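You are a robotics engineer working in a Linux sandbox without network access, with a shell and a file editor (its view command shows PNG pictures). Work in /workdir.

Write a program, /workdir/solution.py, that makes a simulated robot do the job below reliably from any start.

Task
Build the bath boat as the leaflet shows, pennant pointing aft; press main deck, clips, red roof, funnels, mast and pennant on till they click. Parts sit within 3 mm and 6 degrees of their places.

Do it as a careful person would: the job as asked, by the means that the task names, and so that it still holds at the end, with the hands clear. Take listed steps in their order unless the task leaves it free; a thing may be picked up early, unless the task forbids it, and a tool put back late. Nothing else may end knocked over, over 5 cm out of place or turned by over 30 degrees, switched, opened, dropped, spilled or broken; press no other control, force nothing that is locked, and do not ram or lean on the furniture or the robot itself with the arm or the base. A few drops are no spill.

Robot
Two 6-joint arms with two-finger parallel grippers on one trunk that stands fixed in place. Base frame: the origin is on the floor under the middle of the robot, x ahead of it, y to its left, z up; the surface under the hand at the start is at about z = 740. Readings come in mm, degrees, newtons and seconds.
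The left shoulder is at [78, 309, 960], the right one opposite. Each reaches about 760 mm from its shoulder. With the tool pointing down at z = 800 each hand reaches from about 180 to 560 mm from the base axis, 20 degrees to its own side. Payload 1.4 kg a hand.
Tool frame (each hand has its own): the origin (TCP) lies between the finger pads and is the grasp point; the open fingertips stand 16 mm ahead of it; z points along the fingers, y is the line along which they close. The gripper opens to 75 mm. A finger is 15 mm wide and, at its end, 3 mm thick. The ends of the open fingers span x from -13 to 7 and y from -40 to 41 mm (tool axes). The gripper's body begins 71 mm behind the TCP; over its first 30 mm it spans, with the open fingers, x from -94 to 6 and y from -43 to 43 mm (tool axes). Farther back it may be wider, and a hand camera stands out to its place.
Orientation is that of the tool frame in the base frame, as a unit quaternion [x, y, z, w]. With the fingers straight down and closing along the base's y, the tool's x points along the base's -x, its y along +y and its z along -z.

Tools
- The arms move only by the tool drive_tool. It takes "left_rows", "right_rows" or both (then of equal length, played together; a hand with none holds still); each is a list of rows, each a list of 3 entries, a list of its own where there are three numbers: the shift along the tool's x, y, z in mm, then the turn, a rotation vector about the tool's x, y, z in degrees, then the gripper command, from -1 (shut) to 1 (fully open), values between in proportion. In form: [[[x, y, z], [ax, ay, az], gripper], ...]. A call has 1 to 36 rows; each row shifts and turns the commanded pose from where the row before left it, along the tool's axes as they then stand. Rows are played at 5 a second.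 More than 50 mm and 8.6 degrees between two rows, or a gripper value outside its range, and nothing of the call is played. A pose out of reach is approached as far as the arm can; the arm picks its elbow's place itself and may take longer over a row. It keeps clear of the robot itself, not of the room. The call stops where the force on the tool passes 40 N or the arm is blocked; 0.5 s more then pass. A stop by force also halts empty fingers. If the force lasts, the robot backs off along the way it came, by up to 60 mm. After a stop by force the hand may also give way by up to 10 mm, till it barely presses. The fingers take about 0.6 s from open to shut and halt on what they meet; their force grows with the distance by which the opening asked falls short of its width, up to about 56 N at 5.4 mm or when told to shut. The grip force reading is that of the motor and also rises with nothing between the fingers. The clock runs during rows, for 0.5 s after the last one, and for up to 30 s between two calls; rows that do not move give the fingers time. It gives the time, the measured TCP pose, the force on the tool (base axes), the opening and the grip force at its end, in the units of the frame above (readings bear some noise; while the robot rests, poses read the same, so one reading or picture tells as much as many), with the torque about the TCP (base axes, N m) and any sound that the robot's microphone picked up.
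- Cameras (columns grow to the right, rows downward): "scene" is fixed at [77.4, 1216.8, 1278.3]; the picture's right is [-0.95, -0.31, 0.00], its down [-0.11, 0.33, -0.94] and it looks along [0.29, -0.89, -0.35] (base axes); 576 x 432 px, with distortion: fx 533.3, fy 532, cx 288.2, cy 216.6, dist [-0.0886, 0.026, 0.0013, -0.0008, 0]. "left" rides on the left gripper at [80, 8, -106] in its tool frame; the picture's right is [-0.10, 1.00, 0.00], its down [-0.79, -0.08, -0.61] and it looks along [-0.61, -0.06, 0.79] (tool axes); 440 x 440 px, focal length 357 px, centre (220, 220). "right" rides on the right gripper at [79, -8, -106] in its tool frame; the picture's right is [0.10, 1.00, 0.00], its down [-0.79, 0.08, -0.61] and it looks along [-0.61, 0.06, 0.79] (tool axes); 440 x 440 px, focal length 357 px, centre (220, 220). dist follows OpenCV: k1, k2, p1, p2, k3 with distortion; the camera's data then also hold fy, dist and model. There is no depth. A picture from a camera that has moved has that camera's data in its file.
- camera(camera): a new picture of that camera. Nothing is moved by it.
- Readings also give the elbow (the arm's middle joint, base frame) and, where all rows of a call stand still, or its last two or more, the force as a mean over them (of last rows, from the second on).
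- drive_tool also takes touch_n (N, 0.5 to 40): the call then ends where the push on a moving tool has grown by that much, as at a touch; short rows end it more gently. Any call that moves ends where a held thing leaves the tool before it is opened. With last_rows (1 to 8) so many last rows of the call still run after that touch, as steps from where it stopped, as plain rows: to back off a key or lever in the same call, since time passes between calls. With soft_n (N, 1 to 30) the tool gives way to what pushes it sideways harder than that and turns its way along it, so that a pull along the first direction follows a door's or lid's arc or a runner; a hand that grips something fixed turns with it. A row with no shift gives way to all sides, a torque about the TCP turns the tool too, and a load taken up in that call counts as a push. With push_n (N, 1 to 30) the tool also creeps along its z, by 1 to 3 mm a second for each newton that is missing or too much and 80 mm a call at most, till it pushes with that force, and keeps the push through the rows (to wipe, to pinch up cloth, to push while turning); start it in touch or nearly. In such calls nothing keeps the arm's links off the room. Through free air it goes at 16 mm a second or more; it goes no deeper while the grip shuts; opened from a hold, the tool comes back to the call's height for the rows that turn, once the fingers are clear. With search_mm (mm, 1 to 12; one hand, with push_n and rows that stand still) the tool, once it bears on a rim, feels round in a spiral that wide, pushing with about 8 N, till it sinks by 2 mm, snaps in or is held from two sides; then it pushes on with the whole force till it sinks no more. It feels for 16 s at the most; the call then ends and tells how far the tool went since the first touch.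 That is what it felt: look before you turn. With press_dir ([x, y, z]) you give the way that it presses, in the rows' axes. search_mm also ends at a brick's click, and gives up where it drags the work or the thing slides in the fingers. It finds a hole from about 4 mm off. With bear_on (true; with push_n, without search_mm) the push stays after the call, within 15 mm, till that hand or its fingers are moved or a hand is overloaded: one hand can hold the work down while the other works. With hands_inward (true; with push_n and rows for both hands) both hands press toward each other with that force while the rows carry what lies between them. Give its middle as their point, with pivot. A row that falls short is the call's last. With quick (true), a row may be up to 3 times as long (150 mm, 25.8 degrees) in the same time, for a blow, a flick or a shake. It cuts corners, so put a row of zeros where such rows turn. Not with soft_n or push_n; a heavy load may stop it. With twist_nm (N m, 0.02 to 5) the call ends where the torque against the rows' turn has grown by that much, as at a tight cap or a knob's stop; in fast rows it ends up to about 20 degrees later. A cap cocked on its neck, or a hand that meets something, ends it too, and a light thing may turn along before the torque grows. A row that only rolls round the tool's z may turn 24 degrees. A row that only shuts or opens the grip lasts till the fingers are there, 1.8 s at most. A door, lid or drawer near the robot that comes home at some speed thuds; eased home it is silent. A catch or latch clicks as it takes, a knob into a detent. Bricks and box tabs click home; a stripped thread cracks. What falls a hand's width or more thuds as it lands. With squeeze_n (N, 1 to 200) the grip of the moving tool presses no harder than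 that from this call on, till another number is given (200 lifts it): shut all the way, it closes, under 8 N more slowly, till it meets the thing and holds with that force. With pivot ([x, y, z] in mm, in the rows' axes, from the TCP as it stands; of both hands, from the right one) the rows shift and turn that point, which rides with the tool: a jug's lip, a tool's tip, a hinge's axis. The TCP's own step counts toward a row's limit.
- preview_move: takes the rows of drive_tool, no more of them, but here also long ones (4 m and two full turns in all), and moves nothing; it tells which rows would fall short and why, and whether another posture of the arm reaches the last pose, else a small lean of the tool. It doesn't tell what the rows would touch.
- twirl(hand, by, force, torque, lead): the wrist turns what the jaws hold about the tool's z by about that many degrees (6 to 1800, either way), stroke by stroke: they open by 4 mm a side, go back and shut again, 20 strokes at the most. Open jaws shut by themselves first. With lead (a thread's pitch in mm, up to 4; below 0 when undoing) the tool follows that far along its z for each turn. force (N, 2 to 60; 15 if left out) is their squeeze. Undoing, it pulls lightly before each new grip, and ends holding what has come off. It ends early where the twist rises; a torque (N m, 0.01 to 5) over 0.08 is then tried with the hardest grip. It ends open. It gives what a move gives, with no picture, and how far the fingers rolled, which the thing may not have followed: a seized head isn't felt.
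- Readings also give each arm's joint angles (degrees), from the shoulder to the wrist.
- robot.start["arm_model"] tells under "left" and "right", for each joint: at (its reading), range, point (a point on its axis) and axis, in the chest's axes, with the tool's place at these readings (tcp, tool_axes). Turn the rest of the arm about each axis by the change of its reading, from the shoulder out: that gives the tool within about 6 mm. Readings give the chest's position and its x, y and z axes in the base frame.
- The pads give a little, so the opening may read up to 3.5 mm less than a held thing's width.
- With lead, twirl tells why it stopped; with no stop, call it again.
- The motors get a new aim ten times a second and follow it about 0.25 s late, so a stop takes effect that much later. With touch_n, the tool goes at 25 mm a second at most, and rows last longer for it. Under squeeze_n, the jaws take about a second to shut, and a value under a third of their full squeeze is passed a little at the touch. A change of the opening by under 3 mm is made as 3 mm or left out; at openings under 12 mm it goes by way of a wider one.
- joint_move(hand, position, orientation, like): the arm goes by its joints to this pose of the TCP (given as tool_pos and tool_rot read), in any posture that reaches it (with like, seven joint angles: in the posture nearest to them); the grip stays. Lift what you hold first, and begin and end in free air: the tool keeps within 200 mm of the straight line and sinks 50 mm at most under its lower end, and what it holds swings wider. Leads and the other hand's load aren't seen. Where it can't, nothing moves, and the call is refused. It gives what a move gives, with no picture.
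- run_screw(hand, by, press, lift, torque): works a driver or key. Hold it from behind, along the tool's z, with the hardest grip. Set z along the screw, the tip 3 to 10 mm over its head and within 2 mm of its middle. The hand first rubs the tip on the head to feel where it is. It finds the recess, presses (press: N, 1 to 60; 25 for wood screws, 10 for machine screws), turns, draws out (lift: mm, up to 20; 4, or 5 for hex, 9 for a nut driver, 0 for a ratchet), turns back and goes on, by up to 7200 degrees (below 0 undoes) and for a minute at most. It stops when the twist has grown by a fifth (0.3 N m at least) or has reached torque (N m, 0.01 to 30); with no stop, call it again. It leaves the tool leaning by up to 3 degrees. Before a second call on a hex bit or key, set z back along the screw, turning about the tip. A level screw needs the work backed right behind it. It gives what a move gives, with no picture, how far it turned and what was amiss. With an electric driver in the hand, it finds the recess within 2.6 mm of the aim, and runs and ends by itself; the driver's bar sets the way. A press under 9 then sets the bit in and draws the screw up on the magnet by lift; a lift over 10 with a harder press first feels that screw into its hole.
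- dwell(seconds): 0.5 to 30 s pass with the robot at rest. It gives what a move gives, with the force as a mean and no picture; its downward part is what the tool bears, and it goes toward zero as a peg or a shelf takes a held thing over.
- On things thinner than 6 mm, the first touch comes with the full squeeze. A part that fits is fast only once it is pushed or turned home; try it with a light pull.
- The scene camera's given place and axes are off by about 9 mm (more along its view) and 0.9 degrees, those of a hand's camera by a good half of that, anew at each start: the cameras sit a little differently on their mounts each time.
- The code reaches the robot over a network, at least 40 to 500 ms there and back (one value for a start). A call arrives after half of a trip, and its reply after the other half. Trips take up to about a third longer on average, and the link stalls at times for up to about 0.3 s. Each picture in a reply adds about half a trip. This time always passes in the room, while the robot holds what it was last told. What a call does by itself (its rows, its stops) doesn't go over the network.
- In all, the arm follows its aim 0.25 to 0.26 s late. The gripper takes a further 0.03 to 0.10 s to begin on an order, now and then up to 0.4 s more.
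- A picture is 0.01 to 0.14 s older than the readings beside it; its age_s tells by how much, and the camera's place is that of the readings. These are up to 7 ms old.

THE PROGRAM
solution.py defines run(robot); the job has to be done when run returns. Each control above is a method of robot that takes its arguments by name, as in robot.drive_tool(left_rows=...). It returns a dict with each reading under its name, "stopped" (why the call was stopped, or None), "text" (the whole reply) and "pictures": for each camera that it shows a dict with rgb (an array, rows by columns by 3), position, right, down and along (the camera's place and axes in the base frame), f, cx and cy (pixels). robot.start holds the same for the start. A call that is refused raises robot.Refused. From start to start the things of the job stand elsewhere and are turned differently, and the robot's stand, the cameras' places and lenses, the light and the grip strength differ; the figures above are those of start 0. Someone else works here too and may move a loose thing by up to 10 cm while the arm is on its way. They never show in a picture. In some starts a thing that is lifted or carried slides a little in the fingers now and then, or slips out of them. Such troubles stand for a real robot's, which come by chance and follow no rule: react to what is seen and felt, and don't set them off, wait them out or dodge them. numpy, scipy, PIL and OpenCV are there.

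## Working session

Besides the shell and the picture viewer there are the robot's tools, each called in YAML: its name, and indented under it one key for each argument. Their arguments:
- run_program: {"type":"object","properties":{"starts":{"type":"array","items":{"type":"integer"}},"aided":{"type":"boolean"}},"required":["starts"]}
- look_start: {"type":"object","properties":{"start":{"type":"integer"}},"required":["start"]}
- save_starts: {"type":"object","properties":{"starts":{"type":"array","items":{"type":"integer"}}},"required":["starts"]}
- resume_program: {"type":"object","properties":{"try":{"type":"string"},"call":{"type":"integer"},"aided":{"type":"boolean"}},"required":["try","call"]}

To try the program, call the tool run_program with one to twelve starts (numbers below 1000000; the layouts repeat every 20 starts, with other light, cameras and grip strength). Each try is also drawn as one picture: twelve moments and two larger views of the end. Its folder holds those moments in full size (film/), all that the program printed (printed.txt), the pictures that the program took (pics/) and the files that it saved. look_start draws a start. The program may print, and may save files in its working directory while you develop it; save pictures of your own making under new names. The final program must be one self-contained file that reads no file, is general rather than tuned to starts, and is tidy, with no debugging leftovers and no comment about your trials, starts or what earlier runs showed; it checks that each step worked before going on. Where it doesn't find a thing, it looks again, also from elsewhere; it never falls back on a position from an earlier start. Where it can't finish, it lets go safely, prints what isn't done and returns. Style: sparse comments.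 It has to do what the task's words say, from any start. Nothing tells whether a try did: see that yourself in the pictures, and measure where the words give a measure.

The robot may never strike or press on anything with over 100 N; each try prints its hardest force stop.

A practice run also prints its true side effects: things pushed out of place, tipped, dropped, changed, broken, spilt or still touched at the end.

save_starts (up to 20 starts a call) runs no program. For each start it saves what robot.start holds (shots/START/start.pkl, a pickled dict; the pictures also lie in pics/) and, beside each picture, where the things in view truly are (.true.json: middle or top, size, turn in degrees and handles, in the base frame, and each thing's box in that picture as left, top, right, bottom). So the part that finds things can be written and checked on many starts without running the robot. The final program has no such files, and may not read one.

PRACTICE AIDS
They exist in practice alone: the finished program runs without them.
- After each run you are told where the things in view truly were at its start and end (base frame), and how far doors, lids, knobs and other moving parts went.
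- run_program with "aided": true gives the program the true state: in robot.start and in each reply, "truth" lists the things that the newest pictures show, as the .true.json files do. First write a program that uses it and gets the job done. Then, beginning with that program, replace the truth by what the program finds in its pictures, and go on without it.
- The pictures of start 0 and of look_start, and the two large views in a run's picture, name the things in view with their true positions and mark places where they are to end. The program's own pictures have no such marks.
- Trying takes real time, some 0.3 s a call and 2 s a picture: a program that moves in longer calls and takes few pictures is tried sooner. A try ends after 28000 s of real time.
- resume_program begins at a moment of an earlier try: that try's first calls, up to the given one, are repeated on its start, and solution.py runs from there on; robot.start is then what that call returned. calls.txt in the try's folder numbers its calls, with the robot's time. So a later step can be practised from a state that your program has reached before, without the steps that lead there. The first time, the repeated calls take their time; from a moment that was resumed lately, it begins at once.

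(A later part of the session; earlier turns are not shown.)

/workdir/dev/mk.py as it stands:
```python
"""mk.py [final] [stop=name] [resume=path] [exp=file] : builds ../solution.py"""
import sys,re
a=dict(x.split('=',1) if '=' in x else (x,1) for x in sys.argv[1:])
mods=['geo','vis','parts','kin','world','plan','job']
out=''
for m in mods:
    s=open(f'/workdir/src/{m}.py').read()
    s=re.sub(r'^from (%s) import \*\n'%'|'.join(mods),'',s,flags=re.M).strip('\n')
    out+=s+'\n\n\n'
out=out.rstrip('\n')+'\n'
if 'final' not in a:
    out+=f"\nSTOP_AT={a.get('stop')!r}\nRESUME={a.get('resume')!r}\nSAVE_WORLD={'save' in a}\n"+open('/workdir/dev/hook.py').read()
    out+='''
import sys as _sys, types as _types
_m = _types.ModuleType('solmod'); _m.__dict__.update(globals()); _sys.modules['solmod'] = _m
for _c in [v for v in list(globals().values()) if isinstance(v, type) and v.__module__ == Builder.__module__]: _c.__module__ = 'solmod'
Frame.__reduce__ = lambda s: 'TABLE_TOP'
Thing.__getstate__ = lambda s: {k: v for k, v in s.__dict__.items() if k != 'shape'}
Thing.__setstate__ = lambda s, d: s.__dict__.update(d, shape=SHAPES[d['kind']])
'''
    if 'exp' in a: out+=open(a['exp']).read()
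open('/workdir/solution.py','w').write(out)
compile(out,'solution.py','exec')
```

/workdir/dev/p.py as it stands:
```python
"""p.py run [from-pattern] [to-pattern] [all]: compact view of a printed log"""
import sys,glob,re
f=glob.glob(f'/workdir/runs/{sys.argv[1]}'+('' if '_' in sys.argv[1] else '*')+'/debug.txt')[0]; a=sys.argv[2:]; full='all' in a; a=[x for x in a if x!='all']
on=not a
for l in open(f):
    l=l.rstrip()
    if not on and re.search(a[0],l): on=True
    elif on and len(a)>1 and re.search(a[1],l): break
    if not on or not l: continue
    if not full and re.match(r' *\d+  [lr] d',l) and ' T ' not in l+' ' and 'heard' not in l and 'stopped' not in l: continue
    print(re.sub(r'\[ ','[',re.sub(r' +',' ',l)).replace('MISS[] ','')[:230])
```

View /tmp/m.png

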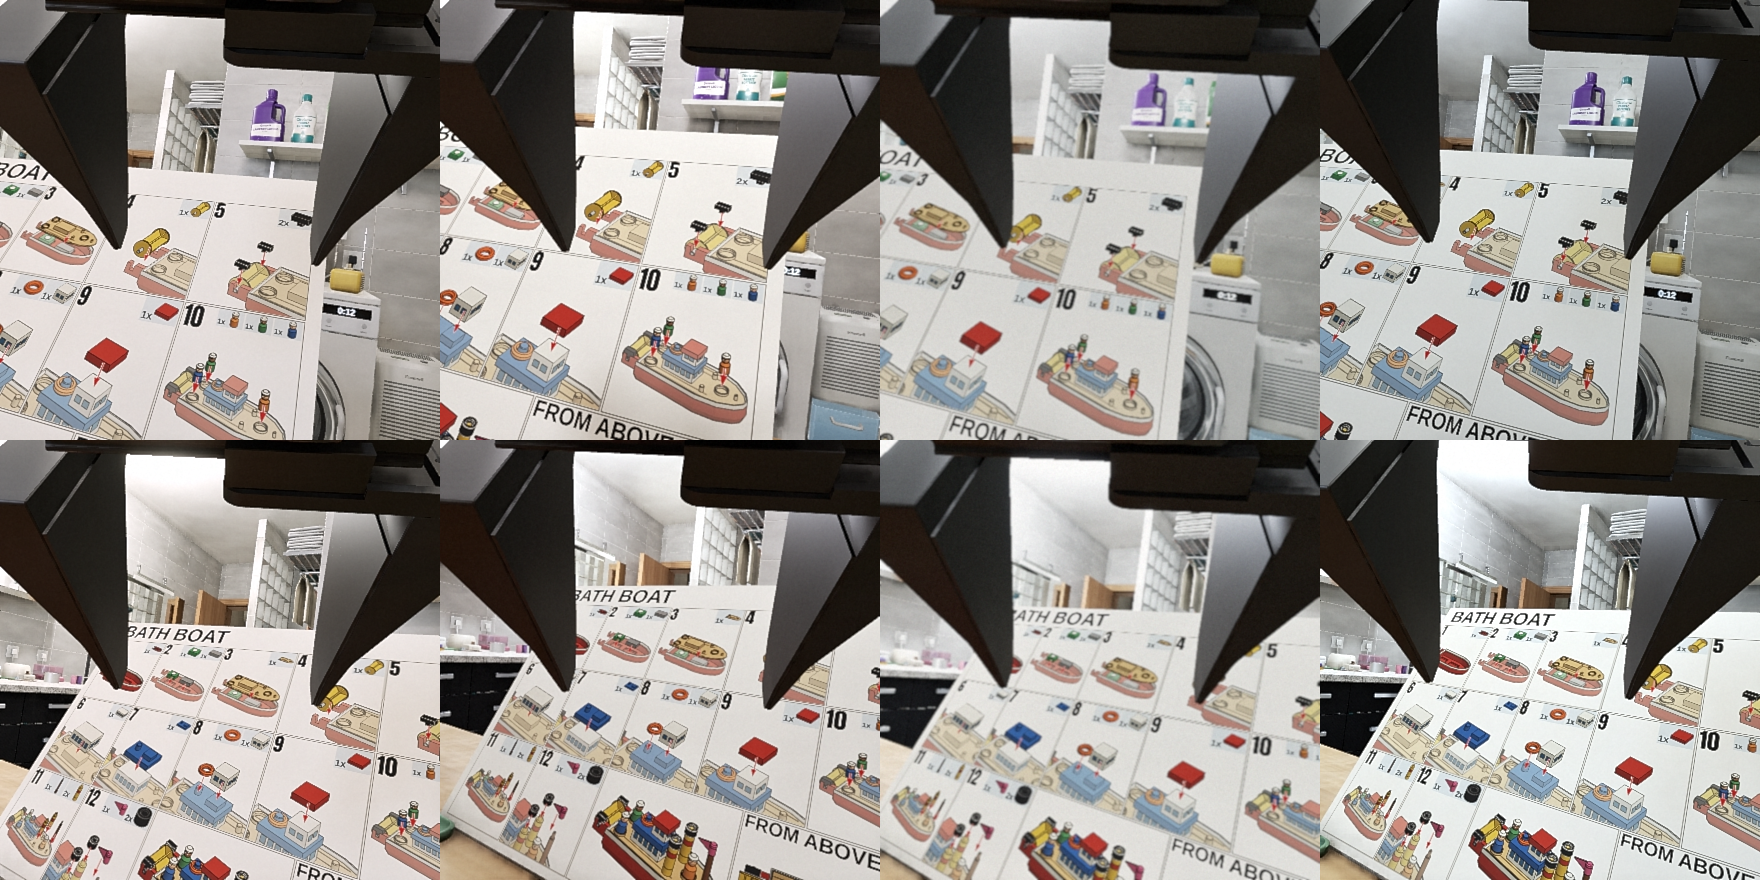

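```bash
cd /workdir; python3 dev/mk.py
```

```text
(no output)
```

run_program:
  starts: [44,45,46,47,48,49,50,51]

```text
start 44: the program ran to its end; ended at 1303 s after 721 calls; force stops 0; side effects: none; picture: runs/034_start44/film.png
truly, at the start (base frame, mm): boat hull middle [525.0, 50.0, 762.0], turned -91.0 degrees; ballast weight middle [423.0, 450.0, 755.0], turned -90.0 degrees; clockwork motor middle [423.0, 365.0, 757.0], turned -90.0 degrees; paddle wheel middle [450.0, 272.0, 775.0], turned -90.0 degrees; saloon cabin middle [500.0, 450.0, 760.0], turned -90.0 degrees; sun deck middle [645.0, -170.0, 757.0], turned -90.0 degrees; wheelhouse middle [645.0, -265.0, 758.0], turned -90.0 degrees; life ring middle [570.0, -340.0, 749.0], turned -90.0 degrees; funnel crown middle [495.0, -150.0, 752.0], turned -90.0 degrees; funnel crown middle [495.0, -210.0, 752.0], turned -90.0 degrees; blue sailor middle [423.0, -330.0, 767.0], turned -90.0 degrees; green sailor middle [423.0, -160.0, 767.0], turned -90.0 degrees; orange sailor middle [423.0, -245.0, 767.0], turned -90.0 degrees; boat deck middle [627.0, 363.0, 755.0], turned -90.0 degrees; axle clip middle [530.0, 385.0, 756.0], turned -90.0 degrees; axle clip middle [530.0, 325.0, 756.0], turned -90.0 degrees
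truly, at the end (base frame, mm): boat hull middle [353.0, 46.0, 762.0], turned -91.0 degrees; paddle wheel middle [355.0, 173.0, 770.0], turned -91.0 degrees; saloon cabin middle [353.0, 57.0, 794.0], turned -91.0 degrees; sun deck middle [353.0, 58.0, 816.0], turned -91.0 degrees; wheelhouse middle [353.0, 38.0, 829.0], turned -91.0 degrees; life ring middle [353.0, 80.0, 820.0], turned -89.0 degrees; funnel crown middle [324.0, -8.0, 842.0], turned -91.0 degrees; funnel crown middle [380.0, -9.0, 842.0], turned -91.0 degrees; blue sailor middle [326.0, 122.0, 801.0], turned -92.0 degrees; green sailor middle [383.0, 122.0, 801.0], turned -91.0 degrees; orange sailor middle [352.0, -40.0, 801.0], turned -90.0 degrees; boat deck middle [353.0, 25.0, 785.0], turned -91.0 degrees; axle clip middle [315.0, 174.0, 784.0], turned -90.0 degrees; axle clip middle [395.0, 173.0, 784.0], turned -90.0 degrees; wheelhouse roof middle [353.0, 38.0, 843.0], turned -92.0 degrees; funnel middle [324.0, -8.0, 812.0], turned -91.0 degrees
55 slip motor [-0.3 -0.   0.3  0.2  3.1 -0.4]
107 stop stopped in row 3 (left hand): the held thing left the tool; the comman
107 Trouble: the deck slipped out of the fingers
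439 slip green sailor [-2.4  0.1  1.1  0.2 -1.7 -0.1]
721 The boat is built.
named 21 calls 721 looks 195 real 1525 cpu 185

start 45: the program ran to its end; ended at 985 s after 717 calls; force stops 0; side effects: none; picture: runs/034_start45/film.png
truly, at the start (base frame, mm): boat hull middle [515.0, 51.0, 762.0], turned -92.0 degrees; ballast weight middle [423.0, 450.0, 755.0], turned -90.0 degrees; clockwork motor middle [423.0, 365.0, 757.0], turned -90.0 degrees; paddle wheel middle [450.0, 272.0, 775.0], turned -90.0 degrees; saloon cabin middle [500.0, 450.0, 760.0], turned -90.0 degrees; sun deck middle [645.0, -170.0, 757.0], turned -90.0 degrees; wheelhouse middle [645.0, -265.0, 758.0], turned -90.0 degrees; life ring middle [570.0, -340.0, 749.0], turned -90.0 degrees; funnel crown middle [495.0, -150.0, 752.0], turned -90.0 degrees; funnel crown middle [495.0, -210.0, 752.0], turned -90.0 degrees; blue sailor middle [423.0, -330.0, 767.0], turned -90.0 degrees; green sailor middle [423.0, -160.0, 767.0], turned -90.0 degrees; orange sailor middle [423.0, -245.0, 767.0], turned -90.0 degrees; boat deck middle [627.0, 363.0, 755.0], turned -90.0 degrees; axle clip middle [530.0, 385.0, 756.0], turned -90.0 degrees; axle clip middle [530.0, 325.0, 756.0], turned -90.0 degrees
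truly, at the end (base frame, mm): boat hull middle [361.0, 49.0, 762.0], turned -89.0 degrees; paddle wheel middle [360.0, 176.0, 770.0], turned -89.0 degrees; saloon cabin middle [362.0, 59.0, 794.0], turned -90.0 degrees; sun deck middle [362.0, 59.0, 816.0], turned -90.0 degrees; wheelhouse middle [363.0, 40.0, 829.0], turned -90.0 degrees; life ring middle [362.0, 82.0, 820.0], turned -89.0 degrees; funnel crown middle [333.0, -6.0, 842.0], turned -91.0 degrees; funnel crown middle [390.0, -5.0, 842.0], turned -90.0 degrees; blue sailor middle [333.0, 125.0, 801.0], turned -90.0 degrees; green sailor middle [389.0, 125.0, 801.0], turned -89.0 degrees; orange sailor middle [362.0, -37.0, 801.0], turned -89.0 degrees; boat deck middle [361.0, 28.0, 785.0], turned -90.0 degrees; axle clip middle [320.0, 176.0, 784.0], turned -89.0 degrees; axle clip middle [400.0, 177.0, 784.0], turned -89.0 degrees; wheelhouse roof middle [363.0, 40.0, 843.0], turned -90.0 degrees; funnel middle [333.0, -6.0, 812.0], turned -90.0 degrees
717 The boat is built.
named 21 calls 717 looks 193 real 1211 cpu 183

start 46: the program ran to its end; ended at 962 s after 666 calls; force stops 0; side effects: none; picture: runs/034_start46/film.png
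truly, at the start (base frame, mm): boat hull middle [512.0, 48.0, 762.0], turned -91.0 degrees; ballast weight middle [428.0, 446.0, 755.0], turned -89.0 degrees; clockwork motor middle [429.0, 361.0, 757.0], turned -89.0 degrees; paddle wheel middle [457.0, 269.0, 775.0], turned -89.0 degrees; saloon cabin middle [505.0, 447.0, 760.0], turned -89.0 degrees; sun deck middle [658.0, -171.0, 757.0], turned -89.0 degrees; wheelhouse middle [659.0, -266.0, 758.0], turned -89.0 degrees; life ring middle [585.0, -342.0, 749.0], turned -89.0 degrees; funnel crown middle [508.0, -153.0, 752.0], turned -89.0 degrees; funnel crown middle [509.0, -213.0, 752.0], turned -89.0 degrees; blue sailor middle [438.0, -334.0, 767.0], turned -89.0 degrees; green sailor middle [436.0, -164.0, 767.0], turned -89.0 degrees; orange sailor middle [437.0, -249.0, 767.0], turned -89.0 degrees; boat deck middle [633.0, 362.0, 755.0], turned -89.0 degrees; axle clip middle [536.0, 382.0, 756.0], turned -89.0 degrees; axle clip middle [537.0, 322.0, 756.0], turned -89.0 degrees
truly, at the end (base frame, mm): boat hull middle [360.0, 44.0, 762.0], turned -90.0 degrees; paddle wheel middle [358.0, 171.0, 770.0], turned -90.0 degrees; saloon cabin middle [360.0, 54.0, 794.0], turned -90.0 degrees; sun deck middle [361.0, 54.0, 816.0], turned -90.0 degrees; wheelhouse middle [361.0, 35.0, 829.0], turned -90.0 degrees; life ring middle [360.0, 76.0, 820.0], turned -119.0 degrees; funnel crown middle [388.0, -10.0, 842.0], turned -89.0 degrees; funnel crown middle [332.0, -11.0, 842.0], turned -89.0 degrees; blue sailor middle [332.0, 120.0, 801.0], turned -89.0 degrees; green sailor middle [387.0, 121.0, 801.0], turned -87.0 degrees; orange sailor middle [359.0, -42.0, 801.0], turned -88.0 degrees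; boat deck middle [360.0, 23.0, 785.0], turned -90.0 degrees; axle clip middle [319.0, 171.0, 784.0], turned -90.0 degrees; axle clip middle [399.0, 172.0, 784.0], turned -89.0 degrees; wheelhouse roof middle [361.0, 35.0, 843.0], turned -90.0 degrees; funnel middle [332.0, -11.0, 812.0], turned -88.0 degrees
666 The boat is built.
named 21 calls 666 looks 187 real 1164 cpu 146

start 47: the program ran to its end; ended at 1094 s after 698 calls; force stops 0; side effects: none; picture: runs/034_start47/film.png
truly, at the start (base frame, mm): boat hull middle [527.0, 59.0, 762.0], turned -89.0 degrees; ballast weight middle [429.0, 446.0, 755.0], turned -91.0 degrees; clockwork motor middle [427.0, 361.0, 757.0], turned -91.0 degrees; paddle wheel middle [453.0, 268.0, 775.0], turned -91.0 degrees; saloon cabin middle [506.0, 444.0, 760.0], turned -91.0 degrees; sun deck middle [641.0, -178.0, 757.0], turned -91.0 degrees; wheelhouse middle [639.0, -273.0, 758.0], turned -91.0 degrees; life ring middle [563.0, -347.0, 749.0], turned -91.0 degrees; funnel crown middle [491.0, -156.0, 752.0], turned -91.0 degrees; funnel crown middle [490.0, -216.0, 752.0], turned -91.0 degrees; green sailor middle [419.0, -164.0, 767.0], turned -91.0 degrees; orange sailor middle [418.0, -250.0, 767.0], turned -91.0 degrees; boat deck middle [632.0, 356.0, 755.0], turned -91.0 degrees; axle clip middle [534.0, 319.0, 756.0], turned -91.0 degrees; wheelhouse roof middle [638.0, -348.0, 751.0], turned -91.0 degrees; funnel middle [566.0, -157.0, 778.0], turned -91.0 degrees
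truly, at the end (base frame, mm): boat hull middle [364.0, 50.0, 762.0], turned -90.0 degrees; paddle wheel middle [365.0, 177.0, 770.0], turned -90.0 degrees; saloon cabin middle [365.0, 61.0, 794.0], turned -90.0 degrees; sun deck middle [365.0, 62.0, 816.0], turned -90.0 degrees; wheelhouse middle [366.0, 43.0, 829.0], turned -90.0 degrees; life ring middle [365.0, 85.0, 820.0], turned -91.0 degrees; funnel crown middle [337.0, -5.0, 842.0], turned -91.0 degrees; funnel crown middle [393.0, -4.0, 842.0], turned -92.0 degrees; blue sailor middle [336.0, 126.0, 801.0], turned -91.0 degrees; green sailor middle [392.0, 127.0, 801.0], turned -86.0 degrees; orange sailor middle [365.0, -36.0, 801.0], turned -92.0 degrees; boat deck middle [364.0, 29.0, 785.0], turned -90.0 degrees; axle clip middle [324.0, 178.0, 784.0], turned -90.0 degrees; axle clip middle [404.0, 178.0, 784.0], turned -89.0 degrees; wheelhouse roof middle [366.0, 43.0, 843.0], turned -90.0 degrees; funnel middle [336.0, -4.0, 812.0], turned -92.0 degrees
426 slip green sailor [-2.5  0.   1.1 -0.2 -1.4  0.1]
698 The boat is built.
named 21 calls 698 looks 189 real 1270 cpu 152

start 48: the program ran to its end; ended at 895 s after 739 calls; force stops 0; side effects: none; picture: runs/034_start48/film.png
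truly, at the start (base frame, mm): boat hull middle [532.0, 67.0, 762.0], turned -85.0 degrees; ballast weight middle [423.0, 450.0, 755.0], turned -90.0 degrees; paddle wheel middle [450.0, 272.0, 775.0], turned -90.0 degrees; saloon cabin middle [500.0, 450.0, 760.0], turned -90.0 degrees; sun deck middle [645.0, -170.0, 757.0], turned -90.0 degrees; wheelhouse middle [645.0, -265.0, 758.0], turned -90.0 degrees; life ring middle [570.0, -340.0, 749.0], turned -90.0 degrees; funnel crown middle [495.0, -150.0, 752.0], turned -90.0 degrees; funnel crown middle [495.0, -210.0, 752.0], turned -90.0 degrees; green sailor middle [423.0, -160.0, 767.0], turned -90.0 degrees; orange sailor middle [423.0, -245.0, 767.0], turned -90.0 degrees; boat deck middle [627.0, 363.0, 755.0], turned -90.0 degrees; axle clip middle [530.0, 325.0, 756.0], turned -90.0 degrees; wheelhouse roof middle [645.0, -340.0, 751.0], turned -90.0 degrees; funnel middle [570.0, -150.0, 778.0], turned -90.0 degrees; funnel middle [570.0, -210.0, 778.0], turned -90.0 degrees
truly, at the end (base frame, mm): boat hull middle [363.0, 44.0, 762.0], turned -89.0 degrees; paddle wheel middle [360.0, 172.0, 770.0], turned -88.0 degrees; saloon cabin middle [364.0, 54.0, 794.0], turned -89.0 degrees; sun deck middle [364.0, 54.0, 816.0], turned -89.0 degrees; wheelhouse middle [365.0, 35.0, 829.0], turned -89.0 degrees; life ring middle [363.0, 76.0, 820.0], turned -90.0 degrees; funnel crown middle [336.0, -11.0, 842.0], turned -89.0 degrees; funnel crown middle [392.0, -10.0, 842.0], turned -89.0 degrees; blue sailor middle [335.0, 120.0, 801.0], turned -90.0 degrees; green sailor middle [390.0, 121.0, 801.0], turned -88.0 degrees; orange sailor middle [364.0, -42.0, 801.0], turned -89.0 degrees; boat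 deck middle [363.0, 23.0, 785.0], turned -89.0 degrees; axle clip middle [401.0, 173.0, 784.0], turned -89.0 degrees; axle clip middle [321.0, 171.0, 784.0], turned -88.0 degrees; wheelhouse roof middle [365.0, 35.0, 843.0], turned -89.0 degrees; funnel middle [336.0, -11.0, 812.0], turned -90.0 degrees
56 slip motor [-0.5 -0.1  0.3  0.1  3.1 -0.1]
352 slip wheelhouse [ 2.1  0.   4.3 -0.1  1.  -0.3]
437 slip green sailor [-2.7  0.   1.1 -0.1 -1.4  0. ]
739 The boat is built.
named 21 calls 739 looks 199 real 1099 cpu 141

start 49: the program ran to its end; ended at 1060 s after 977 calls; force stops 0; side effects: none; picture: runs/034_start49/film.png
truly, at the start (base frame, mm): boat hull middle [555.0, 66.0, 762.0], turned -87.0 degrees; clockwork motor middle [423.0, 365.0, 757.0], turned -90.0 degrees; paddle wheel middle [450.0, 272.0, 775.0], turned -90.0 degrees; saloon cabin middle [500.0, 450.0, 760.0], turned -90.0 degrees; sun deck middle [645.0, -170.0, 757.0], turned -90.0 degrees; wheelhouse middle [645.0, -265.0, 758.0], turned -90.0 degrees; life ring middle [570.0, -340.0, 749.0], turned -90.0 degrees; funnel crown middle [495.0, -150.0, 752.0], turned -90.0 degrees; funnel crown middle [495.0, -210.0, 752.0], turned -90.0 degrees; blue sailor middle [423.0, -330.0, 767.0], turned -90.0 degrees; green sailor middle [423.0, -160.0, 767.0], turned -90.0 degrees; orange sailor middle [423.0, -245.0, 767.0], turned -90.0 degrees; boat deck middle [627.0, 363.0, 755.0], turned -90.0 degrees; axle clip middle [530.0, 385.0, 756.0], turned -90.0 degrees; axle clip middle [530.0, 325.0, 756.0], turned -90.0 degrees; wheelhouse roof middle [645.0, -340.0, 751.0], turned -90.0 degrees
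truly, at the end (base frame, mm): boat hull middle [367.0, 48.0, 762.0], turned -89.0 degrees; paddle wheel middle [364.0, 175.0, 770.0], turned -89.0 degrees; saloon cabin middle [528.0, -45.0, 755.0], turned -180.0 degrees; sun deck middle [645.0, -170.0, 757.0], turned -90.0 degrees; wheelhouse middle [645.0, -265.0, 758.0], turned -90.0 degrees; life ring middle [570.0, -340.0, 749.0], turned -90.0 degrees; funnel crown middle [495.0, -150.0, 752.0], turned -90.0 degrees; funnel crown middle [495.0, -210.0, 752.0], turned -90.0 degrees; blue sailor middle [423.0, -330.0, 767.0], turned -90.0 degrees; green sailor middle [423.0, -160.0, 767.0], turned -90.0 degrees; orange sailor middle [423.0, -245.0, 767.0], turned -90.0 degrees; boat deck middle [367.0, 27.0, 785.0], turned -89.0 degrees; axle clip middle [405.0, 176.0, 784.0], turned -88.0 degrees; axle clip middle [325.0, 175.0, 784.0], turned -89.0 degrees; wheelhouse roof middle [645.0, -340.0, 751.0], turned -90.0 degrees; funnel middle [570.0, -150.0, 778.0], turned -90.0 degrees
59 slip motor [-0.4 -0.   0.4 -0.   4.2 -0. ]
267 stop stopped in row 4 (left hand): the held thing left the tool; the comman
267 Trouble: the cabin slipped out of the fingers
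389 Trouble: the cabin does not go in
500 Trouble: the cabin does not go in
515 slip cabin [-3.6  0.1 -1.2  0.1 -0.9  0.3]
616 slip cabin [ 2.2  0.   4.4 -0.   0.   0. ]
620 Trouble: the cabin does not go in
743 Trouble: the cabin does not go in
863 Trouble: the cabin does not go in
975 Trouble: the cabin does not go in
977 Not fitted: cabin, sun deck, life ring, wheelhouse, roof, orange sailor, green sailor, blue sailor, mast, port funnel, starboard funnel,
named 7 calls 977 looks 193 real 1256 cpu 143

start 50: the program ran to its end; ended at 791 s after 628 calls; force stops 0; side effects: none; picture: runs/034_start50/film.png
truly, at the start (base frame, mm): boat hull middle [547.0, 62.0, 762.0], turned -82.0 degrees; ballast weight middle [423.0, 450.0, 755.0], turned -90.0 degrees; clockwork motor middle [423.0, 365.0, 757.0], turned -90.0 degrees; paddle wheel middle [450.0, 272.0, 775.0], turned -90.0 degrees; saloon cabin middle [500.0, 450.0, 760.0], turned -90.0 degrees; sun deck middle [645.0, -170.0, 757.0], turned -90.0 degrees; wheelhouse middle [645.0, -265.0, 758.0], turned -90.0 degrees; life ring middle [570.0, -340.0, 749.0], turned -90.0 degrees; funnel crown middle [495.0, -150.0, 752.0], turned -90.0 degrees; funnel crown middle [495.0, -210.0, 752.0], turned -90.0 degrees; blue sailor middle [423.0, -330.0, 767.0], turned -90.0 degrees; green sailor middle [423.0, -160.0, 767.0], turned -90.0 degrees; orange sailor middle [423.0, -245.0, 767.0], turned -90.0 degrees; boat deck middle [627.0, 363.0, 755.0], turned -90.0 degrees; axle clip middle [530.0, 385.0, 756.0], turned -90.0 degrees; axle clip middle [530.0, 325.0, 756.0], turned -90.0 degrees
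truly, at the end (base frame, mm): boat hull middle [360.0, 49.0, 762.0], turned -89.0 degrees; paddle wheel middle [357.0, 177.0, 770.0], turned -89.0 degrees; saloon cabin middle [360.0, 60.0, 794.0], turned -89.0 degrees; sun deck middle [360.0, 61.0, 816.0], turned -89.0 degrees; wheelhouse middle [361.0, 41.0, 829.0], turned -89.0 degrees; life ring middle [360.0, 83.0, 820.0], turned -89.0 degrees; funnel crown middle [334.0, -6.0, 842.0], turned -89.0 degrees; funnel crown middle [389.0, -4.0, 842.0], turned -89.0 degrees; blue sailor middle [330.0, 125.0, 801.0], turned -89.0 degrees; green sailor middle [387.0, 126.0, 801.0], turned -89.0 degrees; orange sailor middle [362.0, -38.0, 801.0], turned -89.0 degrees; boat deck middle [361.0, 28.0, 785.0], turned -89.0 degrees; axle clip middle [397.0, 178.0, 784.0], turned -88.0 degrees; wheelhouse roof middle [361.0, 41.0, 843.0], turned -89.0 degrees; funnel middle [334.0, -6.0, 812.0], turned -89.0 degrees; funnel middle [390.0, -5.0, 812.0], turned -88.0 degrees
55 slip motor [-0.5  0.   0.3 -0.   3.6 -0.1]
628 The boat is built.
named 21 calls 628 looks 183 real 991 cpu 141

start 51: the program ran to its end; ended at 946 s after 689 calls; force stops 0; side effects: none; picture: runs/034_start51/film.png
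truly, at the start (base frame, mm): boat hull middle [512.0, 54.0, 762.0], turned -98.0 degrees; ballast weight middle [407.0, 446.0, 755.0], turned -90.0 degrees; clockwork motor middle [407.0, 361.0, 757.0], turned -90.0 degrees; paddle wheel middle [435.0, 269.0, 775.0], turned -90.0 degrees; saloon cabin middle [484.0, 447.0, 760.0], turned -90.0 degrees; sun deck middle [632.0, -173.0, 757.0], turned -90.0 degrees; wheelhouse middle [632.0, -268.0, 758.0], turned -90.0 degrees; life ring middle [558.0, -343.0, 749.0], turned -90.0 degrees; funnel crown middle [482.0, -154.0, 752.0], turned -90.0 degrees; funnel crown middle [482.0, -214.0, 752.0], turned -90.0 degrees; blue sailor middle [410.0, -334.0, 767.0], turned -90.0 degrees; green sailor middle [410.0, -164.0, 767.0], turned -90.0 degrees; orange sailor middle [410.0, -249.0, 767.0], turned -90.0 degrees; boat deck middle [612.0, 361.0, 755.0], turned -90.0 degrees; axle clip middle [514.0, 382.0, 756.0], turned -90.0 degrees; axle clip middle [515.0, 322.0, 756.0], turned -90.0 degrees
truly, at the end (base frame, mm): boat hull middle [365.0, 48.0, 762.0], turned -90.0 degrees; paddle wheel middle [366.0, 175.0, 770.0], turned -90.0 degrees; saloon cabin middle [366.0, 58.0, 794.0], turned -90.0 degrees; sun deck middle [366.0, 58.0, 816.0], turned -90.0 degrees; wheelhouse middle [367.0, 39.0, 829.0], turned -90.0 degrees; life ring middle [367.0, 80.0, 820.0], turned -91.0 degrees; funnel crown middle [337.0, -6.0, 842.0], turned -91.0 degrees; funnel crown middle [393.0, -7.0, 842.0], turned -90.0 degrees; blue sailor middle [337.0, 125.0, 801.0], turned -91.0 degrees; green sailor middle [394.0, 125.0, 801.0], turned -90.0 degrees; orange sailor middle [365.0, -39.0, 801.0], turned -90.0 degrees; boat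 deck middle [365.0, 27.0, 785.0], turned -90.0 degrees; axle clip middle [405.0, 175.0, 784.0], turned -89.0 degrees; axle clip middle [325.0, 175.0, 784.0], turned -90.0 degrees; wheelhouse roof middle [367.0, 39.0, 843.0], turned -91.0 degrees; funnel middle [337.0, -6.0, 812.0], turned -91.0 degrees
76 moved ['cabin 7[-29.6  -7.4  -0. ]']
419 slip green sailor [-2.4  0.1  1.7  0.1 -1.5 -0. ]
689 The boat is built.
named 21 calls 689 looks 193 real 1130 cpu 152
```

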